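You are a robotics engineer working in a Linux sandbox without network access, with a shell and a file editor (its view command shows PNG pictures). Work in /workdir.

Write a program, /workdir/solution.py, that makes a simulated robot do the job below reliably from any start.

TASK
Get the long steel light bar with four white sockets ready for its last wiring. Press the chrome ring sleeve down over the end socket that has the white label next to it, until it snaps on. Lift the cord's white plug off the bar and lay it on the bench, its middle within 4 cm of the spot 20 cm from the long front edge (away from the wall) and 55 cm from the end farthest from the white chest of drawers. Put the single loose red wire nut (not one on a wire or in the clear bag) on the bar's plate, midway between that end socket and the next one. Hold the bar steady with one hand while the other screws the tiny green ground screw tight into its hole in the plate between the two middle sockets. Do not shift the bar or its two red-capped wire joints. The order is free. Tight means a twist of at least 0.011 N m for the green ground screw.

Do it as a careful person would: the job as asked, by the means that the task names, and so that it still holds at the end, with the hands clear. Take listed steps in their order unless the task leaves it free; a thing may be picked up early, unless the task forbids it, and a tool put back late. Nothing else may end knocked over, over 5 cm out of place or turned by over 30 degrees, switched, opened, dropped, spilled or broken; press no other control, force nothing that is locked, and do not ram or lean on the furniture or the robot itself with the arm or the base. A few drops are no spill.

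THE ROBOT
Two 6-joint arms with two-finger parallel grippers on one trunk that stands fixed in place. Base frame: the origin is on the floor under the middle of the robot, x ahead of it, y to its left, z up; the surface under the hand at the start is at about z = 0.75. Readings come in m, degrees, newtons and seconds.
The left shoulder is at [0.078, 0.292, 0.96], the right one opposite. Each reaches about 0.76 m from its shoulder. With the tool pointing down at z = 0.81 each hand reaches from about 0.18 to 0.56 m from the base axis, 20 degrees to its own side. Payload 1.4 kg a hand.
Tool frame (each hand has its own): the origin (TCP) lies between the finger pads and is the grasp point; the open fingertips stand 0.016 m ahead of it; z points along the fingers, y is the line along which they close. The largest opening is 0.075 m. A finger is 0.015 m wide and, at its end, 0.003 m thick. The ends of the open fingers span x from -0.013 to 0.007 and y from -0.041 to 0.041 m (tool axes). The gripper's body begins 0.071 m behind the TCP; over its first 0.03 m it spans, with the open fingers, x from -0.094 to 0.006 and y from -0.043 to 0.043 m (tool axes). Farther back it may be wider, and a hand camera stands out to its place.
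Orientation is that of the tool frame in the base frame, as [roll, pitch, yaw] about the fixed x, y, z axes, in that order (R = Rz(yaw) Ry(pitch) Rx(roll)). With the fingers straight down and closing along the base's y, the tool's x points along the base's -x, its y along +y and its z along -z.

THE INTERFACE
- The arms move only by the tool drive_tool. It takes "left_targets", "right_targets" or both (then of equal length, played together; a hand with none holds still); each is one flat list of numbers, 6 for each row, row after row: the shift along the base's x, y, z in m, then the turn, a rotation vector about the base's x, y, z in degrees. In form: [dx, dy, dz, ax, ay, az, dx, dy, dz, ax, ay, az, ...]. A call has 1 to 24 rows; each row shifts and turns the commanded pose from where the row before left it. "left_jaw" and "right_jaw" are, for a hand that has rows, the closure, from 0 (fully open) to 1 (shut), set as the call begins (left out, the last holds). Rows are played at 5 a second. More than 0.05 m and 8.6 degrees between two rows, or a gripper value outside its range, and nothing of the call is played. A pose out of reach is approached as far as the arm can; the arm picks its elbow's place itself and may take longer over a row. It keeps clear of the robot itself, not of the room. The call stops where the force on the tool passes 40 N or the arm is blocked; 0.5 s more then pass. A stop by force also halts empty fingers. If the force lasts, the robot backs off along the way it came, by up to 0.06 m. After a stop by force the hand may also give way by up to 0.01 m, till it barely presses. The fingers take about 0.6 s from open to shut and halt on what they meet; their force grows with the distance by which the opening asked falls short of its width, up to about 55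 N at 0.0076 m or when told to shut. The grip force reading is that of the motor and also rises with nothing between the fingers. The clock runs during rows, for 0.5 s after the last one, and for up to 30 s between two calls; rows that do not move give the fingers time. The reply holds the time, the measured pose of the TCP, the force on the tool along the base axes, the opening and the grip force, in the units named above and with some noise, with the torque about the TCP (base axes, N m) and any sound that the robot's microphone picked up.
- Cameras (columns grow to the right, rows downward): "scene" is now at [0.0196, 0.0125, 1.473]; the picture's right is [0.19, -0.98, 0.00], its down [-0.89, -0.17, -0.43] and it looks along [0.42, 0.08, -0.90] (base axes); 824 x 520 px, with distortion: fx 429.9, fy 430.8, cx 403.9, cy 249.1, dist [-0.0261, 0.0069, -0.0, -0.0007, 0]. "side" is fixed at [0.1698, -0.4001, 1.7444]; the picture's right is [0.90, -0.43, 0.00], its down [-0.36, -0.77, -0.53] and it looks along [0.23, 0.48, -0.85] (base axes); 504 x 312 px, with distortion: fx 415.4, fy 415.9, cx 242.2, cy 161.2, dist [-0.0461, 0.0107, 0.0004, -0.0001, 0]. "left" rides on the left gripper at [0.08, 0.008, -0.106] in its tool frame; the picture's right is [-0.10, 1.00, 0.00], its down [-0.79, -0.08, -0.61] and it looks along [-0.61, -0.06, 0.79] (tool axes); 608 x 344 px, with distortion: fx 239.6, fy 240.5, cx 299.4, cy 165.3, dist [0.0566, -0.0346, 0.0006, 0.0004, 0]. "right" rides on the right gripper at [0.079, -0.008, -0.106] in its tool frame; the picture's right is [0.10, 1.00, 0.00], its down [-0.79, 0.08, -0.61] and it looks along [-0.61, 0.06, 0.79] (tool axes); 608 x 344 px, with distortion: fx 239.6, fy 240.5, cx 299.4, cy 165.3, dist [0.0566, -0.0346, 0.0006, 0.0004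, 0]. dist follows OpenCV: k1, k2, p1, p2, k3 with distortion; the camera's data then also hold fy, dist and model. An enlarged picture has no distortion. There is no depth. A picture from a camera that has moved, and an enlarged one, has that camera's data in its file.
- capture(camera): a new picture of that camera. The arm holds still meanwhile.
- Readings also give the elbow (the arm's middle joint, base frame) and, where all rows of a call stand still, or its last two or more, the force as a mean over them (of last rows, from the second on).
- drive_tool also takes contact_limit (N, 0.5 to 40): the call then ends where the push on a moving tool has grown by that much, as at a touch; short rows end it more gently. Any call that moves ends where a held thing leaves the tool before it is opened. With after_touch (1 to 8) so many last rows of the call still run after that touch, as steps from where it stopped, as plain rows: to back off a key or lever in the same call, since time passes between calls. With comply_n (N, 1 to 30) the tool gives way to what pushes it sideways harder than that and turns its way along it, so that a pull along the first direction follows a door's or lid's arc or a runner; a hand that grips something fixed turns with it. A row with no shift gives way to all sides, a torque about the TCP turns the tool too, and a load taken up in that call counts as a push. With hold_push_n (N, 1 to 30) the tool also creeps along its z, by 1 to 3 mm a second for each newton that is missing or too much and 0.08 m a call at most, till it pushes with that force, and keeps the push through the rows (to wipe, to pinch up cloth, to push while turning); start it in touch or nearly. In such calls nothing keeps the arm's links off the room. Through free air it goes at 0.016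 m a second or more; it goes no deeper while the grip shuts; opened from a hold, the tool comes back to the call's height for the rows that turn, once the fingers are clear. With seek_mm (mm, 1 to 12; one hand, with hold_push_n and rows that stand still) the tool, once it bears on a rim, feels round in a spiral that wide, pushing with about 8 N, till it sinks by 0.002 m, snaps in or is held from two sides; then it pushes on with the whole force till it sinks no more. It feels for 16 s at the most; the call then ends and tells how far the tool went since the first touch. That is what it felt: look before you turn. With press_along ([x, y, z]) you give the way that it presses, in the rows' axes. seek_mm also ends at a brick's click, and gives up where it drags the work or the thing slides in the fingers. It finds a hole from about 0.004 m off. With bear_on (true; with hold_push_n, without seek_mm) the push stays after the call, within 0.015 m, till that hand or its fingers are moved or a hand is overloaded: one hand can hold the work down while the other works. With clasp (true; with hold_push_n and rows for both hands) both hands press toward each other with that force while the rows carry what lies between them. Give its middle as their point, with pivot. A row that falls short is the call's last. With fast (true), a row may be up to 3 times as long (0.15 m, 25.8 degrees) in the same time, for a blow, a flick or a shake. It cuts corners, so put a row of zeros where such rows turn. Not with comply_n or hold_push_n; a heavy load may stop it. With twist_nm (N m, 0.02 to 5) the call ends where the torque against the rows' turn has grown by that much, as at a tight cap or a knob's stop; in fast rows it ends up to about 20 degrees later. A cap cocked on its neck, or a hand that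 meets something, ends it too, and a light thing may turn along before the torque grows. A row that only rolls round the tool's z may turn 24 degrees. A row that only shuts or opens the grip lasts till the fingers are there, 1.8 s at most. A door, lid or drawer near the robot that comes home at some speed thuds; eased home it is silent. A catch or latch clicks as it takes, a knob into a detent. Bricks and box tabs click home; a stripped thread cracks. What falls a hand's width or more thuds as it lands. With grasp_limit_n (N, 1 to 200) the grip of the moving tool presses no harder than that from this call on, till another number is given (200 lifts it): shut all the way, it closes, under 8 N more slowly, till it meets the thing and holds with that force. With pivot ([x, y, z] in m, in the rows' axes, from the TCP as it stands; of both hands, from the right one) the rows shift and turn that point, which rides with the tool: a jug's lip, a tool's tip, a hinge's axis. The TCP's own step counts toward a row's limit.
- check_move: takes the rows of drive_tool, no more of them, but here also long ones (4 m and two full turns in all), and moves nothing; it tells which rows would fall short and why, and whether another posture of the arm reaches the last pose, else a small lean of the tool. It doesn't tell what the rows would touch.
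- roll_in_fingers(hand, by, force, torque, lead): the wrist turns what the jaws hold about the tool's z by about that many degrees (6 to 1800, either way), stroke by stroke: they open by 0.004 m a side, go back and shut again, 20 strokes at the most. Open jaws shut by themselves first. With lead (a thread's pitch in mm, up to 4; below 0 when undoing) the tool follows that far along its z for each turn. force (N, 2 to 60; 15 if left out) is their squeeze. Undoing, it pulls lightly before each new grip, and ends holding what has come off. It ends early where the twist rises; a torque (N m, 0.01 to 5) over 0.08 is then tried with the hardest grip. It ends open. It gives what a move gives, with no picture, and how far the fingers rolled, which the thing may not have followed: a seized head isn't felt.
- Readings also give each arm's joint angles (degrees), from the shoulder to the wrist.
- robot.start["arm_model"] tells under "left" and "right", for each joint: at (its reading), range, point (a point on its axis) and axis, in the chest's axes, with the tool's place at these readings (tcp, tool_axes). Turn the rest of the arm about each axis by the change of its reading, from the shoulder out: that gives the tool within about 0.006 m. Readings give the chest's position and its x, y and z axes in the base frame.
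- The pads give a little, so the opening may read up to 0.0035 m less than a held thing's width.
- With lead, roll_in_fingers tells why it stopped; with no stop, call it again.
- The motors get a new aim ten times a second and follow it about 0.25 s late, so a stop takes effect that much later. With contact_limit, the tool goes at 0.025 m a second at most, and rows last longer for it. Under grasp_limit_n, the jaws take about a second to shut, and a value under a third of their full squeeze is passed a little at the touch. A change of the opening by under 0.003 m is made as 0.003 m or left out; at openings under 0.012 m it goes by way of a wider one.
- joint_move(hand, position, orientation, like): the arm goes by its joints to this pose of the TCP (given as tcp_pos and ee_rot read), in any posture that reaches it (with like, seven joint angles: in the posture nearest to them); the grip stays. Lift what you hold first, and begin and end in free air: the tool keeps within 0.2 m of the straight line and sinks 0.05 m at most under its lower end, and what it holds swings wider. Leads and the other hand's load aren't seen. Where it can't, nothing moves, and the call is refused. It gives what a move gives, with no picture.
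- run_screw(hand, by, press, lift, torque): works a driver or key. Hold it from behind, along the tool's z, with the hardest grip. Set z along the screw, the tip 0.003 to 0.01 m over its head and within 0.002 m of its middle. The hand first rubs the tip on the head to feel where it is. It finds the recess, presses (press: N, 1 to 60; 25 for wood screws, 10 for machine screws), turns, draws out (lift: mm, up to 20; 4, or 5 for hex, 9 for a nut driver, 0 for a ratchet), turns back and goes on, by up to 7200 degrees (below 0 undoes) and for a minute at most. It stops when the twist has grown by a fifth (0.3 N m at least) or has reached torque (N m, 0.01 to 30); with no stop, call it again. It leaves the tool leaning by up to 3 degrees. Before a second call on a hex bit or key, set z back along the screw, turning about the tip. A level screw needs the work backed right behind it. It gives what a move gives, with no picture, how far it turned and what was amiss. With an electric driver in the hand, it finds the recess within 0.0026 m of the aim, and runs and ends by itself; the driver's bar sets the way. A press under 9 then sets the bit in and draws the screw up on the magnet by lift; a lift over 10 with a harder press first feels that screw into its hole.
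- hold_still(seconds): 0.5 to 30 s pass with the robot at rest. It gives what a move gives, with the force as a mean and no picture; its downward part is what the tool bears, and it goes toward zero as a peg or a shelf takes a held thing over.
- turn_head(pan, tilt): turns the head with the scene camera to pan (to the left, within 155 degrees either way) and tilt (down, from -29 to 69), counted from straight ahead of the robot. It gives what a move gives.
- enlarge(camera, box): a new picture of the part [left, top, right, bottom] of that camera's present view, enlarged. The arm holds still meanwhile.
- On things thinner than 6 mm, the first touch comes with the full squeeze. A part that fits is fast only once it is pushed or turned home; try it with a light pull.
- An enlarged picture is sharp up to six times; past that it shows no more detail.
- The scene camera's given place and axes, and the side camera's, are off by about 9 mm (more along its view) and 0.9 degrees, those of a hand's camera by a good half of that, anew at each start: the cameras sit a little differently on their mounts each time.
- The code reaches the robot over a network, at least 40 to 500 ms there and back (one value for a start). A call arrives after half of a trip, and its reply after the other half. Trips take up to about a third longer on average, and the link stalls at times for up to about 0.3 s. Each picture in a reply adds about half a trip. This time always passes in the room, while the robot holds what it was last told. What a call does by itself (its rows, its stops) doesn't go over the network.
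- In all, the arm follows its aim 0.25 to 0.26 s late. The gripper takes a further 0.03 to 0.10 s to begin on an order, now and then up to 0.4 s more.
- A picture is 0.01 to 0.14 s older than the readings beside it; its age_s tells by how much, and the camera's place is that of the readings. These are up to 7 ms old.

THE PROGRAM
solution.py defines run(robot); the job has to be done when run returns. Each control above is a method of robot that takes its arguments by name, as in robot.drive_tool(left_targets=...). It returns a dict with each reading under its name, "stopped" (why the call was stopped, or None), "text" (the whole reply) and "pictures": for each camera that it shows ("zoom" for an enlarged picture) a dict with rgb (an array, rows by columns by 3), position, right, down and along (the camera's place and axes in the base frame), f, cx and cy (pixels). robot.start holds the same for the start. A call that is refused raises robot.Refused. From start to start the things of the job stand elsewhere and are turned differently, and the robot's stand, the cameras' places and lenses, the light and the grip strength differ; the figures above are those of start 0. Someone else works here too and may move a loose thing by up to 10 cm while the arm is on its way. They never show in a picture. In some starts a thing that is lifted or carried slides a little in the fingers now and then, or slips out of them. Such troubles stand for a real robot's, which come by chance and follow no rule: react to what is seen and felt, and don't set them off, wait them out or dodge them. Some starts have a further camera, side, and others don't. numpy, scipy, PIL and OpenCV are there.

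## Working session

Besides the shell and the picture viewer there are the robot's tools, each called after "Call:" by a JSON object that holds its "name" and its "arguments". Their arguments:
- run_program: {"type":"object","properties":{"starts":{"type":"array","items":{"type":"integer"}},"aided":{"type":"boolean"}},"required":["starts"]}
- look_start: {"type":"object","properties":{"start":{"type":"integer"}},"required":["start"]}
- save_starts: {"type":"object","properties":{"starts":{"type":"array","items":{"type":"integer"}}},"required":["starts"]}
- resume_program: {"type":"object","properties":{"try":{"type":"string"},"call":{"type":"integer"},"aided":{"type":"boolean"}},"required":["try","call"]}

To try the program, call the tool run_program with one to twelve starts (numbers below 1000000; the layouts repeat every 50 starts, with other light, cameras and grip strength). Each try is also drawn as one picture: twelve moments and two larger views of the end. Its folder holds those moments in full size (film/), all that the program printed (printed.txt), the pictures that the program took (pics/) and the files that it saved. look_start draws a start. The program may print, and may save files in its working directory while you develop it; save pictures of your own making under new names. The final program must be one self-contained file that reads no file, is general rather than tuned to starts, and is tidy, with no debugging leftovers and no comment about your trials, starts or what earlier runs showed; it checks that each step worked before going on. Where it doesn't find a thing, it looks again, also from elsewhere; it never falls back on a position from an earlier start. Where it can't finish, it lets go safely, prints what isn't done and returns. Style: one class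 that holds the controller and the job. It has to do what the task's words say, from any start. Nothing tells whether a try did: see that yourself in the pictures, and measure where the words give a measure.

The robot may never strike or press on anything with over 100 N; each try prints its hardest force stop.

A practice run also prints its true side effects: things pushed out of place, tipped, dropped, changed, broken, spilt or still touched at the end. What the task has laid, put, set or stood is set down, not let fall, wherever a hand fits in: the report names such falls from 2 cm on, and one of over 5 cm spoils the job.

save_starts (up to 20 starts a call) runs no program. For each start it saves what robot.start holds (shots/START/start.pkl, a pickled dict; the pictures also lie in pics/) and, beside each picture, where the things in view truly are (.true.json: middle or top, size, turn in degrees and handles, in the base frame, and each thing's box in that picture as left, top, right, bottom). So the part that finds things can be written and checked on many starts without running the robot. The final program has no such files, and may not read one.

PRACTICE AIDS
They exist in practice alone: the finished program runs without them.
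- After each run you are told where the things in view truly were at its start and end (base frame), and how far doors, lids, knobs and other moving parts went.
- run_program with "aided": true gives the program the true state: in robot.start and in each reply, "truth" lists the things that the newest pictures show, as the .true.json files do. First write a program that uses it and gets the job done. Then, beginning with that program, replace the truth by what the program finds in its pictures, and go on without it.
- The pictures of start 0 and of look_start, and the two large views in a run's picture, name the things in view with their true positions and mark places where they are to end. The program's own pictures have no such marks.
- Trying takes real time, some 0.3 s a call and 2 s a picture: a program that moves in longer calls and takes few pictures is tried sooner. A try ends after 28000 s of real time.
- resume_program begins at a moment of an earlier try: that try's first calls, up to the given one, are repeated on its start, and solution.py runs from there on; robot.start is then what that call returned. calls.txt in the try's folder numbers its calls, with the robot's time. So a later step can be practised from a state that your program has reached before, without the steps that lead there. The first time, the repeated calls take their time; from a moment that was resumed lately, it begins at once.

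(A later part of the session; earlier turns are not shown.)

Call:
{"name": "run_program", "arguments": {"starts": [8,10,11,17,23,31,34,40,45,46], "aided": true}}

```text
start 8: the program ran to its end; ended at 1050 s after 515 calls; force stops 1, the hardest at 40 N; side effects: none; picture: runs/047_start8/film.png
truly, at the start (base frame, m): fourth lampholder middle [0.579, -0.097, 0.767], turned to 0.0 degrees (shut -2.0, open 2.0); extension cord plug middle [0.556, 0.012, 0.76], turned -121.0 degrees; bench top top [0.51, -0.06, 0.75], turned -90.0 degrees; spare wire nut middle [0.398, -0.035, 0.762], turned 133.0 degrees; light bar last gap top [0.564, -0.026, 0.752], turned -84.0 degrees; vanity light bar middle [0.557, 0.119, 0.76], turned -84.0 degrees; wire nut middle [0.468, 0.094, 0.757], turned -152.0 degrees; wire nut middle [0.478, 0.118, 0.757], turned -127.0 degrees; neutral cord tail middle [0.481, 0.035, 0.753]; live cord tail middle [0.497, 0.051, 0.753]; white lead middle [0.544, 0.066, 0.78]; second lampholder middle [0.549, 0.192, 0.767], turned to 0.0 degrees (shut -2.0, open 2.0); black lead middle [0.551, 0.062, 0.784]; extension cord middle [0.492, -0.012, 0.754]; third lampholder middle [0.564, 0.047, 0.767], turned to 0.0 degrees (shut -2.0, open 2.0); plug-in lampholder middle [0.54, -0.595, 0.803], turned -90.0 degrees
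truly, at the end (base frame, m): fourth lampholder middle [0.578, -0.096, 0.767], turned to -0.0 degrees (shut -2.0, open 2.0); extension cord plug middle [0.33, 0.271, 0.758], turned 155.0 degrees; bench top top [0.51, -0.06, 0.75], turned -90.0 degrees; spare wire nut middle [0.569, -0.026, 0.764], turned 125.0 degrees; light bar last gap top [0.563, -0.025, 0.752], turned -84.0 degrees; vanity light bar middle [0.555, 0.12, 0.76], turned -84.0 degrees; globe bulb middle [0.523, 0.501, 0.791], turned -92.0 degrees; blister pack lid middle [0.559, 0.471, 0.812], turned -2.0 degrees; globe bulb middle [0.559, 0.441, 0.791], turned 88.0 degrees; bulb blister pack middle [0.559, 0.471, 0.771], turned -2.0 degrees; first lampholder middle [0.532, 0.336, 0.767], turned to -0.0 degrees (shut -2.0, open 2.0); plug-in lampholder middle [0.54, -0.595, 0.803], turned -90.0 degrees; reset button middle [0.53, -0.634, 0.792], slid to -0.0 (shut 0.0, open 0.003); test button middle [0.55, -0.634, 0.792], slid to -0.0 (shut 0.0, open 0.003); battery cap middle [0.624, -0.477, 0.759], turned 99.0 degrees; outlet tester middle [0.628, -0.391, 0.763], turned -107.0 degrees
truly, parts that move: fourth lampholder turns from -2 (shut) to 2 (open) degrees: 0 at the start, 0 to 0 on the way, -0 at the end; second lampholder turns from -2 (shut) to 2 (open) degrees: 0 at the start, 0 to 0 on the way, -0 at the end; third lampholder turns from -2 (shut) to 2 (open) degrees: 0 at the start, 0 to 0 on the way, -0 at the end; first lampholder turns from -2 (shut) to 2 (open) degrees: 0 at the start, 0 to 0 on the way, -0 at the end; reset button slides from 0 (shut) to 3 (open) mm: -0 at the start, -0 to -0 on the way, -0 at the end; test button slides from 0 (shut) to 3 (open) mm: -0 at the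 start, -0 to -0 on the way, -0 at the end
< lay_plug @4-38 False 117s
< lay_plug @38-91 False 153s
< lay_plug @91-99 True 22s
< screw_in @116-400 True 1005s
< drive_screw @99-406 True 1057s
< press_sleeve @406-469 True 145s
< place_nut @469-507 False 80s
< place_nut @507-515 True 17s
robot time 1049.6 calls 515

start 10: the program ran to its end; ended at 962 s after 509 calls; force stops 0; side effects: none; picture: runs/047_start10/film.png
truly, at the start (base frame, m): fourth lampholder middle [0.529, -0.097, 0.767], turned to 0.0 degrees (shut -2.0, open 2.0); extension cord plug middle [0.506, 0.012, 0.76], turned -121.0 degrees; bench top top [0.46, -0.06, 0.75], turned -90.0 degrees; spare wire nut middle [0.353, -0.029, 0.762], turned -45.0 degrees; light bar last gap top [0.514, -0.026, 0.752], turned -84.0 degrees; vanity light bar middle [0.507, 0.119, 0.76], turned -84.0 degrees; wire nut middle [0.428, 0.118, 0.757], turned -127.0 degrees; wire nut middle [0.418, 0.094, 0.757], turned -152.0 degrees; black wire splice middle [0.437, 0.112, 0.757], turned -127.0 degrees; white wire splice middle [0.423, 0.085, 0.757], turned -152.0 degrees; plug-in lampholder middle [0.49, -0.595, 0.803], turned -90.0 degrees; second lampholder middle [0.499, 0.192, 0.767], turned to 0.0 degrees (shut -2.0, open 2.0); neutral cord tail middle [0.431, 0.035, 0.753]; white lead middle [0.494, 0.066, 0.78]; live cord tail middle [0.447, 0.051, 0.753]; black lead middle [0.501, 0.062, 0.784]
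truly, at the end (base frame, m): fourth lampholder middle [0.527, -0.096, 0.767], turned to -0.0 degrees (shut -2.0, open 2.0); extension cord plug middle [0.295, 0.237, 0.758], turned 157.0 degrees; bench top top [0.46, -0.06, 0.75], turned -90.0 degrees; spare wire nut middle [0.518, -0.025, 0.764], turned -56.0 degrees; light bar last gap top [0.511, -0.025, 0.752], turned -84.0 degrees; vanity light bar middle [0.504, 0.12, 0.76], turned -84.0 degrees; globe bulb middle [0.473, 0.501, 0.791], turned -92.0 degrees; blister pack lid middle [0.509, 0.471, 0.812], turned -2.0 degrees; globe bulb middle [0.509, 0.441, 0.791], turned 88.0 degrees; bulb blister pack middle [0.509, 0.471, 0.771], turned -2.0 degrees; first lampholder middle [0.482, 0.336, 0.767], turned to 0.0 degrees (shut -2.0, open 2.0); plug-in lampholder middle [0.49, -0.595, 0.803], turned -90.0 degrees; battery cap middle [0.574, -0.477, 0.759], turned 99.0 degrees; outlet tester middle [0.578, -0.391, 0.763], turned -107.0 degrees; second lampholder middle [0.497, 0.192, 0.767], turned to 0.0 degrees (shut -2.0, open 2.0); voltage pen middle [0.585, -0.55, 0.759], turned 99.0 degrees
truly, parts that move: fourth lampholder turns from -2 (shut) to 2 (open) degrees: 0 at the start, 0 to 0 on the way, -0 at the end; second lampholder turns from -2 (shut) to 2 (open) degrees: 0 at the start, 0 to 0 on the way, 0 at the end; first lampholder turns from -2 (shut) to 2 (open) degrees: 0 at the start, 0 to 0 on the way, 0 at the end; power block switch turns from -12 (shut) to 12 (open) degrees: -12 at the start, -12 to -12 on the way, -12 at the end; third lampholder turns from -2 (shut) to 2 (open) degrees: 0 at the start, 0 to 0 on the way, 0 at the end
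< lay_plug @4-39 False 108s
< lay_plug @39-75 False 109s
< lay_plug @75-83 True 22s
< screw_in @99-395 True 997s
< drive_screw @83-401 True 1039s
< press_sleeve @401-465 True 134s
< place_nut @465-500 False 76s
< place_nut @500-509 True 13s
robot time 961.7 calls 509

start 11: the program ran to its end; ended at 1131 s after 513 calls; force stops 0; side effects: none; picture: runs/047_start11/film.png
truly, at the start (base frame, m): fourth lampholder middle [0.529, -0.097, 0.767], turned to 0.0 degrees (shut -2.0, open 2.0); extension cord plug middle [0.506, 0.012, 0.76], turned -121.0 degrees; bench top top [0.46, -0.06, 0.75], turned -90.0 degrees; spare wire nut middle [0.343, -0.113, 0.762], turned -61.0 degrees; light bar last gap top [0.514, -0.026, 0.752], turned -84.0 degrees; vanity light bar middle [0.507, 0.119, 0.76], turned -84.0 degrees; wire nut middle [0.428, 0.118, 0.757], turned -127.0 degrees; wire nut middle [0.418, 0.094, 0.757], turned -152.0 degrees; white wire splice middle [0.423, 0.085, 0.757], turned -152.0 degrees; second lampholder middle [0.499, 0.192, 0.767], turned to 0.0 degrees (shut -2.0, open 2.0); white lead middle [0.494, 0.066, 0.78]; black lead middle [0.501, 0.062, 0.784]; live cord tail middle [0.447, 0.051, 0.753]; neutral cord tail middle [0.431, 0.035, 0.753]; third lampholder middle [0.514, 0.047, 0.767], turned to 0.0 degrees (shut -2.0, open 2.0); split cord end middle [0.438, -0.012, 0.752], turned -90.0 degrees
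truly, at the end (base frame, m): fourth lampholder middle [0.529, -0.097, 0.767], turned to -0.0 degrees (shut -2.0, open 2.0); extension cord plug middle [0.303, 0.244, 0.758], turned 150.0 degrees; bench top top [0.46, -0.06, 0.75], turned -90.0 degrees; spare wire nut middle [0.519, -0.025, 0.764], turned -87.0 degrees; light bar last gap top [0.513, -0.026, 0.752], turned -84.0 degrees; vanity light bar middle [0.505, 0.119, 0.76], turned -84.0 degrees; globe bulb middle [0.473, 0.501, 0.791], turned -92.0 degrees; blister pack lid middle [0.509, 0.471, 0.812], turned -2.0 degrees; globe bulb middle [0.509, 0.441, 0.791], turned 88.0 degrees; bulb blister pack middle [0.509, 0.471, 0.771], turned -2.0 degrees; first lampholder middle [0.482, 0.336, 0.767], turned to 0.0 degrees (shut -2.0, open 2.0); plug-in lampholder middle [0.49, -0.595, 0.803], turned -90.0 degrees; reset button middle [0.48, -0.634, 0.792], slid to -0.0 (shut 0.0, open 0.003); battery cap middle [0.574, -0.477, 0.759], turned 99.0 degrees; outlet tester middle [0.578, -0.391, 0.763], turned -107.0 degrees; voltage pen middle [0.585, -0.55, 0.759], turned 99.0 degrees
truly, parts that move: fourth lampholder turns from -2 (shut) to 2 (open) degrees: 0 at the start, 0 to 0 on the way, -0 at the end; second lampholder turns from -2 (shut) to 2 (open) degrees: 0 at the start, 0 to 0 on the way, 0 at the end; third lampholder turns from -2 (shut) to 2 (open) degrees: 0 at the start, 0 to 0 on the way, 0 at the end; first lampholder turns from -2 (shut) to 2 (open) degrees: 0 at the start, 0 to 0 on the way, 0 at the end; reset button slides from 0 (shut) to 3 (open) mm: -0 at the start, -0 to -0 on the way, -0 at the end; power block switch turns from -12 (shut) to 12 (open) degrees: -12 at the start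, -12 to -12 on the way, -12 at the end
< lay_plug @5-38 False 114s
< lay_plug @38-71 False 109s
< lay_plug @71-78 True 24s
< screw_in @95-401 True 1110s
< drive_screw @78-407 True 1162s
< press_sleeve @407-467 True 152s
< place_nut @467-502 False 83s
< place_nut @502-513 True 21s
robot time 1130.0 calls 513

start 17: the program ran to its end; ended at 1043 s after 560 calls; force stops 0; side effects: none; picture: runs/047_start17/film.png
truly, at the start (base frame, m): fourth lampholder middle [0.529, -0.197, 0.767], turned to 0.0 degrees (shut -2.0, open 2.0); extension cord plug middle [0.506, -0.088, 0.76], turned -121.0 degrees; bench top top [0.46, -0.16, 0.75], turned -90.0 degrees; spare wire nut middle [0.341, -0.15, 0.762], turned 168.0 degrees; light bar last gap top [0.514, -0.126, 0.752], turned -84.0 degrees; vanity light bar middle [0.507, 0.019, 0.76], turned -84.0 degrees; wire nut middle [0.428, 0.018, 0.757], turned -127.0 degrees; wire nut middle [0.418, -0.006, 0.757], turned -152.0 degrees; second lampholder middle [0.499, 0.092, 0.767], turned to 0.0 degrees (shut -2.0, open 2.0); first lampholder middle [0.484, 0.236, 0.767], turned to 0.0 degrees (shut -2.0, open 2.0); white lead middle [0.494, -0.034, 0.78]; live cord tail middle [0.447, -0.049, 0.753]; neutral cord tail middle [0.431, -0.065, 0.753]; black lead middle [0.501, -0.038, 0.784]; third lampholder middle [0.514, -0.053, 0.767], turned to 0.0 degrees (shut -2.0, open 2.0); split cord end middle [0.438, -0.112, 0.752], turned -90.0 degrees
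truly, at the end (base frame, m): fourth lampholder middle [0.53, -0.195, 0.767], turned to 0.0 degrees (shut -2.0, open 2.0); extension cord plug middle [0.306, 0.152, 0.758], turned 135.0 degrees; bench top top [0.46, -0.16, 0.75], turned -90.0 degrees; spare wire nut middle [0.522, -0.123, 0.764], turned 162.0 degrees; light bar last gap top [0.514, -0.124, 0.752], turned -84.0 degrees; vanity light bar middle [0.507, 0.021, 0.76], turned -84.0 degrees; globe bulb middle [0.473, 0.401, 0.791], turned -92.0 degrees; blister pack lid middle [0.509, 0.371, 0.812], turned -2.0 degrees; globe bulb middle [0.509, 0.341, 0.791], turned 88.0 degrees; bulb blister pack middle [0.509, 0.371, 0.771], turned -2.0 degrees; first lampholder middle [0.484, 0.237, 0.767], turned to 0.0 degrees (shut -2.0, open 2.0); outlet tester middle [0.578, -0.491, 0.763], turned -107.0 degrees; plug-in lampholder middle [0.49, -0.695, 0.803], turned -90.0 degrees; battery cap middle [0.574, -0.577, 0.759], turned 99.0 degrees; desk lamp swivel middle [0.676, 0.452, 1.062], turned to 2.4 degrees (shut -60.0, open 60.0); chrome socket sleeve middle [0.53, -0.195, 0.783], turned -78.0 degrees
truly, parts that move: fourth lampholder turns from -2 (shut) to 2 (open) degrees: 0 at the start, 0 to 0 on the way, 0 at the end; second lampholder turns from -2 (shut) to 2 (open) degrees: 0 at the start, 0 to 0 on the way, 0 at the end; first lampholder turns from -2 (shut) to 2 (open) degrees: 0 at the start, 0 to 0 on the way, 0 at the end; third lampholder turns from -2 (shut) to 2 (open) degrees: 0 at the start, 0 to 0 on the way, 0 at the end; desk lamp swivel turns from -60 (shut) to 60 (open) degrees: 0 at the start, 0 to 2.4 on the way, 2.4 at the end; reset button slides from 0 (shut) to 3 (open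) mm: -0 at the start, -0 to -0 on the way, -0 at the end; desk lamp arm turns from 0 (shut) to 40 (open) degrees: -0 at the start, -0 to -0 on the way, -0 at the end; test button slides from 0 (shut) to 3 (open) mm: -0 at the start, -0 to -0 on the way, -0 at the end
< lay_plug @5-51 False 136s
< lay_plug @51-83 False 99s
< lay_plug @83-91 True 20s
< screw_in @110-437 True 1029s
< drive_screw @91-442 True 1077s
< press_sleeve @442-506 True 120s
< place_nut @506-550 False 91s
< place_nut @550-560 True 15s
robot time 1042.9 calls 560

start 23: the program ran to its end; ended at 1035 s after 542 calls; force stops 0; side effects: none; picture: runs/047_start23/film.png
truly, at the start (base frame, m): fourth lampholder middle [0.579, -0.097, 0.767], turned to 0.0 degrees (shut -2.0, open 2.0); extension cord plug middle [0.556, 0.012, 0.76], turned -121.0 degrees; bench top top [0.51, -0.06, 0.75], turned -90.0 degrees; spare wire nut middle [0.418, -0.044, 0.762], turned 67.0 degrees; light bar last gap top [0.564, -0.026, 0.752], turned -84.0 degrees; vanity light bar middle [0.557, 0.119, 0.76], turned -84.0 degrees; split cord end middle [0.488, -0.012, 0.752], turned -90.0 degrees; extension cord middle [0.492, -0.012, 0.754]; neutral cord tail middle [0.481, 0.035, 0.753]; wire nut middle [0.468, 0.094, 0.757], turned -152.0 degrees; live cord tail middle [0.497, 0.051, 0.753]; wire nut middle [0.478, 0.118, 0.757], turned -127.0 degrees; white wire splice middle [0.473, 0.085, 0.757], turned -152.0 degrees; black wire splice middle [0.487, 0.112, 0.757], turned -127.0 degrees; chrome socket sleeve middle [0.62, -0.2, 0.761], turned -90.0 degrees; black lead middle [0.551, 0.062, 0.784]
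truly, at the end (base frame, m): fourth lampholder middle [0.579, -0.096, 0.767], turned to -0.0 degrees (shut -2.0, open 2.0); extension cord plug middle [0.344, 0.236, 0.758], turned 160.0 degrees; bench top top [0.51, -0.06, 0.75], turned -90.0 degrees; spare wire nut middle [0.57, -0.024, 0.764], turned 52.0 degrees; light bar last gap top [0.563, -0.025, 0.752], turned -83.0 degrees; vanity light bar middle [0.554, 0.12, 0.76], turned -83.0 degrees; globe bulb middle [0.523, 0.501, 0.791], turned -92.0 degrees; globe bulb middle [0.559, 0.441, 0.791], turned 88.0 degrees; blister pack lid middle [0.559, 0.471, 0.812], turned -2.0 degrees; bulb blister pack middle [0.559, 0.471, 0.771], turned -2.0 degrees; first lampholder middle [0.529, 0.336, 0.767], turned to 0.0 degrees (shut -2.0, open 2.0); plug-in lampholder middle [0.54, -0.595, 0.803], turned -90.0 degrees; reset button middle [0.53, -0.634, 0.792], slid to -0.0 (shut 0.0, open 0.003); test button middle [0.55, -0.634, 0.792], slid to -0.0 (shut 0.0, open 0.003); battery cap middle [0.624, -0.477, 0.759], turned 99.0 degrees; outlet tester middle [0.628, -0.391, 0.763], turned -107.0 degrees
truly, parts that move: fourth lampholder turns from -2 (shut) to 2 (open) degrees: 0 at the start, 0 to 0 on the way, -0 at the end; first lampholder turns from -2 (shut) to 2 (open) degrees: 0 at the start, 0 to 0 on the way, 0 at the end; second lampholder turns from -2 (shut) to 2 (open) degrees: 0 at the start, 0 to 0 on the way, 0 at the end; reset button slides from 0 (shut) to 3 (open) mm: -0 at the start, -0 to -0 on the way, -0 at the end; third lampholder turns from -2 (shut) to 2 (open) degrees: 0 at the start, 0 to 0 on the way, 0 at the end; test button slides from 0 (shut) to 3 (open) mm: -0 at the start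, -0 to -0 on the way, -0 at the end
< lay_plug @5-41 False 117s
< lay_plug @41-78 False 115s
< lay_plug @78-89 True 28s
< screw_in @106-423 True 1027s
< drive_screw @89-428 True 1077s
< press_sleeve @428-497 True 144s
< place_nut @497-534 False 76s
< place_nut @534-542 True 15s
robot time 1034.7 calls 542

start 31: the program ran to its end; ended at 1017 s after 492 calls; force stops 0; side effects: none; picture: runs/047_start31/film.png
truly, at the start (base frame, m): fourth lampholder middle [0.529, -0.197, 0.767], turned to 0.0 degrees (shut -2.0, open 2.0); extension cord plug middle [0.506, -0.088, 0.76], turned -121.0 degrees; bench top top [0.46, -0.16, 0.75], turned -90.0 degrees; spare wire nut middle [0.369, -0.15, 0.762], turned 165.0 degrees; light bar last gap top [0.514, -0.126, 0.752], turned -84.0 degrees; vanity light bar middle [0.507, 0.019, 0.76], turned -84.0 degrees; wire nut middle [0.428, 0.018, 0.757], turned -127.0 degrees; wire nut middle [0.418, -0.006, 0.757], turned -152.0 degrees; black wire splice middle [0.437, 0.012, 0.757], turned -127.0 degrees; white wire splice middle [0.423, -0.015, 0.757], turned -152.0 degrees; second lampholder middle [0.499, 0.092, 0.767], turned to 0.0 degrees (shut -2.0, open 2.0); live cord tail middle [0.447, -0.049, 0.753]; neutral cord tail middle [0.431, -0.065, 0.753]; white lead middle [0.494, -0.034, 0.78]; black lead middle [0.501, -0.038, 0.784]; first lampholder middle [0.484, 0.236, 0.767], turned to 0.0 degrees (shut -2.0, open 2.0)
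truly, at the end (base frame, m): fourth lampholder middle [0.527, -0.194, 0.767], turned to 0.0 degrees (shut -2.0, open 2.0); extension cord plug middle [0.304, 0.149, 0.758], turned 143.0 degrees; bench top top [0.46, -0.16, 0.75], turned -90.0 degrees; spare wire nut middle [0.513, -0.125, 0.764], turned 179.0 degrees; light bar last gap top [0.511, -0.123, 0.752], turned -84.0 degrees; vanity light bar middle [0.503, 0.022, 0.76], turned -84.0 degrees; globe bulb middle [0.473, 0.401, 0.791], turned -92.0 degrees; blister pack lid middle [0.509, 0.371, 0.812], turned -2.0 degrees; globe bulb middle [0.509, 0.341, 0.791], turned 88.0 degrees; bulb blister pack middle [0.509, 0.371, 0.771], turned -2.0 degrees; first lampholder middle [0.479, 0.238, 0.767], turned to 0.0 degrees (shut -2.0, open 2.0); outlet tester middle [0.578, -0.491, 0.763], turned -107.0 degrees; battery cap middle [0.574, -0.577, 0.759], turned 99.0 degrees; chrome socket sleeve middle [0.527, -0.194, 0.783], turned -77.0 degrees; desk lamp swivel middle [0.676, 0.452, 1.062], turned to 0.0 degrees (shut -60.0, open 60.0); desk lamp arm middle [0.655, 0.324, 1.119], turned to -0.0 degrees (shut 0.0, open 40.0)
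truly, parts that move: fourth lampholder turns from -2 (shut) to 2 (open) degrees: 0 at the start, 0 to 0 on the way, 0 at the end; second lampholder turns from -2 (shut) to 2 (open) degrees: 0 at the start, 0 to 0 on the way, 0 at the end; first lampholder turns from -2 (shut) to 2 (open) degrees: 0 at the start, 0 to 0 on the way, 0 at the end; reset button slides from 0 (shut) to 3 (open) mm: -0 at the start, -0 to -0 on the way, -0 at the end; power block switch turns from -12 (shut) to 12 (open) degrees: -12 at the start, -12 to -12 on the way, -12 at the end; desk lamp swivel turns from -60 (shut) to 60 (open) degrees: 0 at the start, 0 to 0 on the way, 0 at the end; third lampholder turns from -2 (shut) to 2 (open) degrees: 0 at the start, 0 to 0 on the way, 0 at the end; desk lamp arm turns from 0 (shut) to 40 (open) degrees: -0 at the start, -0 to -0 on the way, -0 at the end
< lay_plug @5-40 False 110s
< lay_plug @40-77 False 118s
< lay_plug @77-85 True 20s
< screw_in @104-384 True 963s
< drive_screw @85-390 True 1015s
< press_sleeve @390-452 True 129s
< place_nut @452-485 False 71s
< place_nut @485-492 True 12s
robot time 1016.6 calls 492

start 34: the program ran to its end; ended at 987 s after 515 calls; force stops 0; side effects: none; picture: runs/047_start34/film.png
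truly, at the start (base frame, m): fourth lampholder middle [0.579, -0.097, 0.767], turned to 0.0 degrees (shut -2.0, open 2.0); extension cord plug middle [0.556, 0.012, 0.76], turned -121.0 degrees; bench top top [0.51, -0.06, 0.75], turned -90.0 degrees; spare wire nut middle [0.401, -0.033, 0.762], turned -179.0 degrees; light bar last gap top [0.564, -0.026, 0.752], turned -84.0 degrees; vanity light bar middle [0.557, 0.119, 0.76], turned -84.0 degrees; extension cord middle [0.492, -0.012, 0.754]; wire nut middle [0.468, 0.094, 0.757], turned -152.0 degrees; neutral cord tail middle [0.481, 0.035, 0.753]; wire nut middle [0.478, 0.118, 0.757], turned -127.0 degrees; white wire splice middle [0.473, 0.085, 0.757], turned -152.0 degrees; live cord tail middle [0.497, 0.051, 0.753]; white lead middle [0.544, 0.066, 0.78]; black lead middle [0.551, 0.062, 0.784]; second lampholder middle [0.549, 0.192, 0.767], turned to 0.0 degrees (shut -2.0, open 2.0); third lampholder middle [0.564, 0.047, 0.767], turned to 0.0 degrees (shut -2.0, open 2.0)
truly, at the end (base frame, m): fourth lampholder middle [0.578, -0.095, 0.767], turned to -0.0 degrees (shut -2.0, open 2.0); extension cord plug middle [0.342, 0.24, 0.758], turned 161.0 degrees; bench top top [0.51, -0.06, 0.75], turned -90.0 degrees; spare wire nut middle [0.559, -0.028, 0.764], turned 158.0 degrees; light bar last gap top [0.561, -0.024, 0.752], turned -83.0 degrees; vanity light bar middle [0.552, 0.121, 0.76], turned -83.0 degrees; globe bulb middle [0.523, 0.501, 0.791], turned -92.0 degrees; globe bulb middle [0.559, 0.441, 0.791], turned 88.0 degrees; blister pack lid middle [0.559, 0.471, 0.812], turned -2.0 degrees; plug-in lampholder middle [0.54, -0.595, 0.803], turned -90.0 degrees; first lampholder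 middle [0.527, 0.337, 0.767], turned to 0.0 degrees (shut -2.0, open 2.0); bulb blister pack middle [0.559, 0.471, 0.771], turned -2.0 degrees; battery cap middle [0.624, -0.477, 0.759], turned 99.0 degrees; outlet tester middle [0.628, -0.391, 0.763], turned -107.0 degrees; voltage pen middle [0.635, -0.55, 0.759], turned 99.0 degrees; second lampholder middle [0.544, 0.193, 0.767], turned to 0.0 degrees (shut -2.0, open 2.0)
truly, parts that move: fourth lampholder turns from -2 (shut) to 2 (open) degrees: 0 at the start, 0 to 0 on the way, -0 at the end; second lampholder turns from -2 (shut) to 2 (open) degrees: 0 at the start, 0 to 0 on the way, 0 at the end; third lampholder turns from -2 (shut) to 2 (open) degrees: 0 at the start, 0 to 0 on the way, 0 at the end; first lampholder turns from -2 (shut) to 2 (open) degrees: 0 at the start, 0 to 0 on the way, 0 at the end; reset button slides from 0 (shut) to 3 (open) mm: -0 at the start, -0 to -0 on the way, -0 at the end
< lay_plug @5-41 False 108s
< lay_plug @41-75 False 108s
< lay_plug @75-84 True 24s
< screw_in @103-400 True 958s
< drive_screw @84-406 True 1008s
< press_sleeve @406-471 True 133s
< place_nut @471-508 False 74s
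< place_nut @508-515 True 12s
robot time 986.5 calls 515

start 40: the program ran to its end; ended at 1006 s after 530 calls; force stops 0; side effects: none; picture: runs/047_start40/film.png
truly, at the start (base frame, m): fourth lampholder middle [0.579, -0.147, 0.767], turned to 0.0 degrees (shut -2.0, open 2.0); extension cord plug middle [0.556, -0.038, 0.76], turned -121.0 degrees; bench top top [0.51, -0.11, 0.75], turned -90.0 degrees; spare wire nut middle [0.351, -0.122, 0.762], turned 54.0 degrees; light bar last gap top [0.564, -0.076, 0.752], turned -84.0 degrees; vanity light bar middle [0.557, 0.069, 0.76], turned -84.0 degrees; plug-in lampholder middle [0.54, -0.645, 0.803], turned -90.0 degrees; wire nut middle [0.468, 0.044, 0.757], turned -152.0 degrees; wire nut middle [0.478, 0.068, 0.757], turned -127.0 degrees; white wire splice middle [0.473, 0.035, 0.757], turned -152.0 degrees; black wire splice middle [0.487, 0.062, 0.757], turned -127.0 degrees; neutral cord tail middle [0.481, -0.015, 0.753]; live cord tail middle [0.497, 0.001, 0.753]; second lampholder middle [0.549, 0.142, 0.767], turned to 0.0 degrees (shut -2.0, open 2.0); white lead middle [0.544, 0.016, 0.78]; black lead middle [0.551, 0.012, 0.784]
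truly, at the end (base frame, m): fourth lampholder middle [0.579, -0.146, 0.767], turned to -0.0 degrees (shut -2.0, open 2.0); extension cord plug middle [0.357, 0.197, 0.758], turned 152.0 degrees; bench top top [0.51, -0.11, 0.75], turned -90.0 degrees; spare wire nut middle [0.569, -0.075, 0.764], turned 47.0 degrees; light bar last gap top [0.563, -0.075, 0.752], turned -83.0 degrees; vanity light bar middle [0.554, 0.07, 0.76], turned -83.0 degrees; globe bulb middle [0.523, 0.451, 0.791], turned -92.0 degrees; blister pack lid middle [0.559, 0.421, 0.812], turned -2.0 degrees; globe bulb middle [0.559, 0.391, 0.791], turned 88.0 degrees; bulb blister pack middle [0.559, 0.421, 0.771], turned -2.0 degrees; first lampholder middle [0.529, 0.286, 0.767], turned to -0.0 degrees (shut -2.0, open 2.0); plug-in lampholder middle [0.54, -0.645, 0.803], turned -90.0 degrees; outlet tester middle [0.628, -0.441, 0.763], turned -107.0 degrees; battery cap middle [0.624, -0.527, 0.759], turned 99.0 degrees; voltage pen middle [0.635, -0.6, 0.759], turned 99.0 degrees; power block switch middle [0.54, -0.742, 0.794], turned to -12.0 degrees (shut -12.0, open 12.0)
truly, parts that move: fourth lampholder turns from -2 (shut) to 2 (open) degrees: 0 at the start, 0 to 0 on the way, -0 at the end; second lampholder turns from -2 (shut) to 2 (open) degrees: 0 at the start, 0 to 0 on the way, -0 at the end; power block switch turns from -12 (shut) to 12 (open) degrees: -12 at the start, -12 to -12 on the way, -12 at the end; first lampholder turns from -2 (shut) to 2 (open) degrees: 0 at the start, 0 to 0 on the way, -0 at the end; third lampholder turns from -2 (shut) to 2 (open) degrees: 0 at the start, 0 to 0 on the way, -0 at the end
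< lay_plug @5-36 False 97s
< lay_plug @36-81 False 128s
< lay_plug @81-89 True 20s
< screw_in @107-421 True 1017s
< drive_screw @89-426 True 1066s
< press_sleeve @426-490 True 127s
< place_nut @490-522 False 63s
< place_nut @522-530 True 12s
robot time 1005.8 calls 530

start 45: the program ran to its end; ended at 398 s after 217 calls; force stops 1, the hardest at 40 N; side effects: none; picture: runs/047_start45/film.png
truly, at the start (base frame, m): fourth lampholder middle [0.579, -0.097, 0.767], turned to 0.0 degrees (shut -2.0, open 2.0); extension cord plug middle [0.556, 0.012, 0.76], turned -121.0 degrees; bench top top [0.51, -0.06, 0.75], turned -90.0 degrees; spare wire nut middle [0.36, -0.078, 0.762], turned -51.0 degrees; light bar last gap top [0.564, -0.026, 0.752], turned -84.0 degrees; vanity light bar middle [0.557, 0.119, 0.76], turned -84.0 degrees; wire nut middle [0.478, 0.118, 0.757], turned -127.0 degrees; wire nut middle [0.468, 0.094, 0.757], turned -152.0 degrees; second lampholder middle [0.549, 0.192, 0.767], turned to 0.0 degrees (shut -2.0, open 2.0); first lampholder middle [0.535, 0.336, 0.767], turned to 0.0 degrees (shut -2.0, open 2.0); live cord tail middle [0.497, 0.051, 0.753]; white lead middle [0.544, 0.066, 0.78]; neutral cord tail middle [0.481, 0.035, 0.753]; black lead middle [0.551, 0.062, 0.784]; third lampholder middle [0.564, 0.047, 0.767], turned to 0.0 degrees (shut -2.0, open 2.0); split cord end middle [0.488, -0.012, 0.752], turned -90.0 degrees
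truly, at the end (base frame, m): fourth lampholder middle [0.576, -0.099, 0.767], turned to -0.0 degrees (shut -2.0, open 2.0); extension cord plug middle [0.354, 0.239, 0.758], turned 165.0 degrees; bench top top [0.51, -0.06, 0.75], turned -90.0 degrees; spare wire nut middle [0.569, -0.028, 0.764], turned -57.0 degrees; light bar last gap top [0.561, -0.028, 0.752], turned -84.0 degrees; vanity light bar middle [0.555, 0.117, 0.76], turned -84.0 degrees; globe bulb middle [0.523, 0.501, 0.791], turned -92.0 degrees; blister pack lid middle [0.559, 0.471, 0.812], turned -2.0 degrees; globe bulb middle [0.559, 0.441, 0.791], turned 88.0 degrees; bulb blister pack middle [0.559, 0.471, 0.771], turned -2.0 degrees; plug-in lampholder middle [0.54, -0.595, 0.803], turned -90.0 degrees; first lampholder middle [0.534, 0.334, 0.767], turned to 0.0 degrees (shut -2.0, open 2.0); reset button middle [0.53, -0.634, 0.792], slid to -0.0 (shut 0.0, open 0.003); test button middle [0.55, -0.634, 0.792], slid to -0.0 (shut 0.0, open 0.003); battery cap middle [0.624, -0.477, 0.759], turned 99.0 degrees; outlet tester middle [0.628, -0.391, 0.763], turned -107.0 degrees
truly, parts that move: fourth lampholder turns from -2 (shut) to 2 (open) degrees: 0 at the start, 0 to 0 on the way, -0 at the end; second lampholder turns from -2 (shut) to 2 (open) degrees: 0 at the start, 0 to 0 on the way, 0 at the end; first lampholder turns from -2 (shut) to 2 (open) degrees: 0 at the start, 0 to 0 on the way, 0 at the end; third lampholder turns from -2 (shut) to 2 (open) degrees: 0 at the start, 0 to 0 on the way, -0 at the end; reset button slides from 0 (shut) to 3 (open) mm: -0 at the start, -0 to -0 on the way, -0 at the end; test button slides from 0 (shut) to 3 (open) mm: -0 at the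 start, -0 to -0 on the way, -0 at the end
< lay_plug @4-48 False 128s
< lay_plug @48-85 False 106s
< lay_plug @85-92 True 23s
< drive_screw @92-96 RAISED Failed("the right hand's camera can't be calibrated")
< drive_screw @97-102 RAISED Failed("the right hand's camera can't be calibrated")
The ground screw isn't screwed tight: the right hand's camera can't be calibrated.
< press_sleeve @103-108 RAISED Failed("the right hand's camera can't be calibrated")
< press_sleeve @109-167 True 129s
< place_nut @167-208 False 98s
< place_nut @208-217 True 18s
robot time 397.6 calls 217

start 46: the program ran to its end; ended at 1126 s after 544 calls; force stops 0; side effects: none; picture: runs/047_start46/film.png
truly, at the start (base frame, m): fourth lampholder middle [0.579, -0.147, 0.767], turned to 0.0 degrees (shut -2.0, open 2.0); extension cord plug middle [0.556, -0.038, 0.76], turned -121.0 degrees; bench top top [0.51, -0.11, 0.75], turned -90.0 degrees; spare wire nut middle [0.377, -0.14, 0.762], turned 85.0 degrees; light bar last gap top [0.564, -0.076, 0.752], turned -84.0 degrees; vanity light bar middle [0.557, 0.069, 0.76], turned -84.0 degrees; wire nut middle [0.478, 0.068, 0.757], turned -127.0 degrees; wire nut middle [0.468, 0.044, 0.757], turned -152.0 degrees; second lampholder middle [0.549, 0.142, 0.767], turned to 0.0 degrees (shut -2.0, open 2.0); first lampholder middle [0.535, 0.286, 0.767], turned to 0.0 degrees (shut -2.0, open 2.0); live cord tail middle [0.497, 0.001, 0.753]; white lead middle [0.544, 0.016, 0.78]; neutral cord tail middle [0.481, -0.015, 0.753]; black lead middle [0.551, 0.012, 0.784]; third lampholder middle [0.564, -0.003, 0.767], turned to 0.0 degrees (shut -2.0, open 2.0); globe bulb middle [0.559, 0.391, 0.791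], turned 88.0 degrees
truly, at the end (base frame, m): fourth lampholder middle [0.577, -0.146, 0.767], turned to -0.0 degrees (shut -2.0, open 2.0); extension cord plug middle [0.352, 0.196, 0.758], turned 148.0 degrees; bench top top [0.51, -0.11, 0.75], turned -90.0 degrees; spare wire nut middle [0.563, -0.076, 0.764], turned 85.0 degrees; light bar last gap top [0.561, -0.074, 0.752], turned -83.0 degrees; vanity light bar middle [0.552, 0.071, 0.76], turned -83.0 degrees; globe bulb middle [0.523, 0.451, 0.791], turned -92.0 degrees; blister pack lid middle [0.559, 0.421, 0.812], turned -2.0 degrees; globe bulb middle [0.559, 0.391, 0.791], turned 88.0 degrees; bulb blister pack middle [0.559, 0.421, 0.771], turned -2.0 degrees; first lampholder middle [0.527, 0.287, 0.767], turned to 0.0 degrees (shut -2.0, open 2.0); plug-in lampholder middle [0.54, -0.645, 0.803], turned -90.0 degrees; outlet tester middle [0.628, -0.441, 0.763], turned -107.0 degrees; battery cap middle [0.624, -0.527, 0.759], turned 99.0 degrees; power block switch middle [0.54, -0.742, 0.794], turned to -12.0 degrees (shut -12.0, open 12.0); voltage pen middle [0.635, -0.6, 0.759], turned 99.0 degrees
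truly, parts that move: fourth lampholder turns from -2 (shut) to 2 (open) degrees: 0 at the start, 0 to 0 on the way, -0 at the end; second lampholder turns from -2 (shut) to 2 (open) degrees: 0 at the start, 0 to 0 on the way, 0 at the end; first lampholder turns from -2 (shut) to 2 (open) degrees: 0 at the start, 0 to 0 on the way, 0 at the end; third lampholder turns from -2 (shut) to 2 (open) degrees: 0 at the start, 0 to 0 on the way, 0 at the end; desk lamp arm turns from 0 (shut) to 40 (open) degrees: -0 at the start, -0 to -0 on the way, -0 at the end; power block switch turns from -12 (shut) to 12 (open) degrees: -12 at the start, -12 to -12 on the way, -12 at the end
< lay_plug @5-40 False 112s
< lay_plug @40-83 False 128s
< lay_plug @83-91 True 22s
< screw_in @106-407 True 1073s
< drive_screw @91-412 True 1118s
< press_sleeve @412-489 True 155s
< place_nut @489-534 False 97s
< place_nut @534-544 True 19s
robot time 1125.2 calls 544
```

```bash
cd /workdir; cut -c1-220 runs/047_start45/log.txt | sed -n '/drive_screw @92/,/press_sleeve @109 /p' | head -70; python t15.py 47 8 10 11 17 23 31 34 40 45 46 | cut -c1-900
```

```text
> drive_screw @92 
> calibrate @92 right
< calibrate @92-96 RAISED Failed("the right hand's camera can't be calibrated")
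< drive_screw @92-96 RAISED Failed("the right hand's camera can't be calibrated")
> let_go @96 right
< release @96-97 None R tip [133.6 -11.7 110. ] yaw 114 lean 26 w 75.0 Fz -2.6 
< let_go @96-97 None R tip [133.6 -11.7 110. ] yaw 114 lean 26 w 75.0 Fz -2.6 
> drive_screw @97 
> calibrate @98 right
< calibrate @98-102 RAISED Failed("the right hand's camera can't be calibrated")
< drive_screw @97-102 RAISED Failed("the right hand's camera can't be calibrated")
> let_go @102 right
< release @102-103 None R tip [135.6 -12.1 107.5] yaw 113 lean 25 w 75.0 Fz -1.6 
< let_go @102-103 None R tip [135.6 -12.1 107.5] yaw 113 lean 25 w 75.0 Fz -1.6 
> press_sleeve @103 
> calibrate @103 right
< calibrate @103-108 RAISED Failed("the right hand's camera can't be calibrated")
< press_sleeve @103-108 RAISED Failed("the right hand's camera can't be calibrated")
> let_go @108 right
< release @108-109 None R tip [134.3 -19.3 105.7] yaw 114 lean 24 w 75.0 Fz -1.8 
< let_go @108-109 None R tip [134.3 -19.3 105.7] yaw 114 lean 24 w 75.0 Fz -1.8 
> press_sleeve @109 
8 bar 4:[0.0, 0.0, 0.0] 116:[-1.0, 0.0, 0.0] 200:[0.0, 0.0, 0.0] 216:[-1.0, 1.0, 0.0] 217:[-3.0, 1.0, 0.0] 330:[-2.0, 1.0, 0.0]
  lamp [(119, 66, 997, 4), (120, 69, 995, 4), (121, 69, 995, 4), (122, 71, 981, 4), (172, 73, 982, 4), (123, 71, 979, 4), (125, 70, 977, 4), (126, 70, 977, 4), (124, 71, 977, 4), (128, 66, 966, 4), (129, 66, 966, 4), (127, 68, 967, 4), (130, 66, 965, 4), (171, 68, 964, 4)]
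10 bar 4:[0.0, 0.0, 0.0] 198:[-1.0, 1.0, 0.0] 199:[-3.0, 1.0, 0.0] 216:[-3.0, 2.0, 0.0] 229:[-2.0, 2.0, 0.0] 260:[-2.0, 1.0, 0.0] 338:[-1.0, 1.0, 0.0] 384:[-3.0, 1.0, 0.0]
  lamp [(102, 63, 996, 4), (103, 68, 997, 4), (104, 68, 997, 4), (105, 66, 988, 4), (162, 71, 989, 4), (106, 64, 979, 4), (107, 64, 978, 4), (108, 64, 978, 4), (109, 64, 978, 4), (110, 67, 971, 4), (101, 105, 1059, 4), (133, 66, 965, 4), (130, 66, 964, 4), (131, 66, 964, 4)]
11 bar 5:[0.0, 0.0, 0.0] 200:[-1.0, 1.0, 0.0] 201:[-3.0, 1.0, 1.0] 265:[-3.0, 1.0, 0.0] 327:[-2.0, 1.0, 0.0] 388:[-2.0, 0.0, 0.0]
  lamp [(98, 65, 1001, 4), (99, 67, 1000, 4), (100, 67, 1000, 4), (101, 68, 985, 4), (160, 72, 986, 4), (97, 100, 1058, 4), (102, 70, 978, 4), (103, 70, 978, 4), (104, 70, 978, 4), (105, 68, 970, 4), (159, 65, 964, 4), (106, 68, 966, 4), (107, 68, 966, 4), (129, 66, 964, 4)]
17 bar 5:[0.0, 0.0, 0.0] 48:[0.0, 1.0, 0.0] 49:[0.0, 2.0, 0.0] 53:[-1.0, 2.0, 0.0] 110:[0.0, 2.0, 0.0] 210:[1.0, 1.0, 0.0] 229:[0.0, 2.0, 0.0] 230:[-1.0, 2.0, 0.0] 344:[0.0, 2.0, 0.0] 358:[-1.0, 2.0, 0.0] 361:[0.0, 2.0, 0.0]
  lamp [(113, 65, 998, 4), (114, 68, 997, 4), (115, 68, 997, 4), (116, 66, 985, 4), (178, 70, 986, 4), (117, 66, 981, 4), (118, 67, 977, 4), (119, 67, 977, 4), (120, 67, 977, 4), (121, 67, 970, 4), (112, 108, 1061, 4), (122, 67, 965, 4), (123, 67, 965, 4), (177, 64, 961, 4)]
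23 bar 5:[0.0, 0.0, 0.0] 41:[-1.0, 0.0, 0.0] 219:[0.0, 0.0, 0.0] 222:[-1.0, 0.0, 0.0] 231:[-1.0, 1.0, 0.0] 232:[-2.0, 1.0, 0.0] 233:[-5.0, 2.0, 1.0] 281:[-4.0, 2.0, 1.0] 368:[-4.0, 1.0, 1.0] 384:[-3.0, 1.0, 1.0]
  lamp [(109, 65, 996, 4), (110, 67, 994, 4), (111, 67, 994, 4), (112, 64, 983, 4), (113, 61, 978, 4), (114, 62, 978, 4), (115, 62, 978, 4), (192, 72, 986, 4), (116, 63, 972, 4), (157, 66, 967, 4), (156, 66, 966, 4), (158, 66, 966, 4), (155, 66, 965, 4), (191, 67, 965, 4)]
31 bar 5:[0.0, 0.0, 0.0] 104:[-1.0, 0.0, 0.0] 129:[0.0, 0.0, 0.0] 194:[0.0, 1.0, 0.0] 195:[-1.0, 1.0, 0.0] 196:[-4.0, 3.0, 1.0] 346:[-3.0, 3.0, 1.0] 443:[-4.0, 3.0, 0.0]
  lamp [(107, 64, 999, 4), (108, 66, 998, 4), (109, 66, 998, 4), (110, 64, 990, 4), (160, 71, 986, 4), (111, 66, 979, 4), (112, 66, 978, 4), (113, 68, 974, 4), (114, 68, 974, 4), (115, 68, 974, 4), (116, 68, 969, 4), (159, 65, 963, 4), (117, 68, 965, 4), (118, 68, 965, 4)]
34 bar 5:[0.0, 0.0, 0.0] 208:[-2.0, 1.0, 0.0] 209:[-3.0, 1.0, 0.0] 210:[-6.0, 2.0, 1.0] 284:[-5.0, 2.0, 1.0] 387:[-4.0, 2.0, 1.0] 388:[-5.0, 2.0, 1.0]
  lamp [(106, 69, 998, 4), (107, 71, 996, 4), (108, 71, 996, 4), (110, 66, 982, 4), (109, 67, 982, 4), (111, 67, 978, 4), (165, 75, 983, 4), (112, 68, 972, 4), (113, 68, 972, 4), (114, 68, 972, 4), (115, 68, 972, 4), (116, 68, 967, 4), (148, 67, 965, 4), (146, 68, 965, 4)]
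40 bar 5:[0.0, 0.0, 0.0] 69:[-1.0, 0.0, 0.0] 241:[-2.0, 1.0, 0.0] 242:[-3.0, 1.0, 1.0] 326:[-2.0, 1.0, 0.0] 340:[-3.0, 1.0, 1.0] 355:[-2.0, 1.0, 0.0] 410:[-3.0, 1.0, 1.0]
  lamp [(110, 64, 999, 4), (111, 63, 995, 4), (112, 63, 995, 4), (113, 63, 988, 4), (200, 73, 983, 4), (114, 65, 975, 4), (115, 66, 973, 4), (116, 66, 972, 4), (117, 66, 972, 4), (118, 67, 969, 4), (165, 65, 967, 4), (119, 67, 968, 4), (120, 67, 968, 4), (164, 65, 966, 4)]
45 bar 4:[0.0, 0.0, 0.0] 163:[-2.0, -1.0, 0.0] 164:[-2.0, -2.0, 0.0]
  lamp []
46 bar 5:[0.0, 0.0, 0.0] 72:[-1.0, 0.0, 0.0] 186:[-1.0, 1.0, 0.0] 209:[-2.0, 1.0, 0.0] 210:[-5.0, 2.0, 1.0] 351:[-4.0, 2.0, 1.0] 379:[-4.0, 1.0, 1.0] 396:[-5.0, 1.0, 1.0] 482:[-5.0, 2.0, 1.0]
  lamp [(109, 66, 996, 4), (110, 66, 995, 4), (111, 66, 995, 4), (112, 64, 988, 4), (113, 65, 980, 4), (114, 66, 975, 4), (115, 66, 975, 4), (116, 66, 975, 4), (158, 75, 979, 4), (117, 67, 970, 4), (137, 66, 967, 4), (138, 66, 967, 4), (118, 67, 967, 4), (139, 66, 965, 4)]
```

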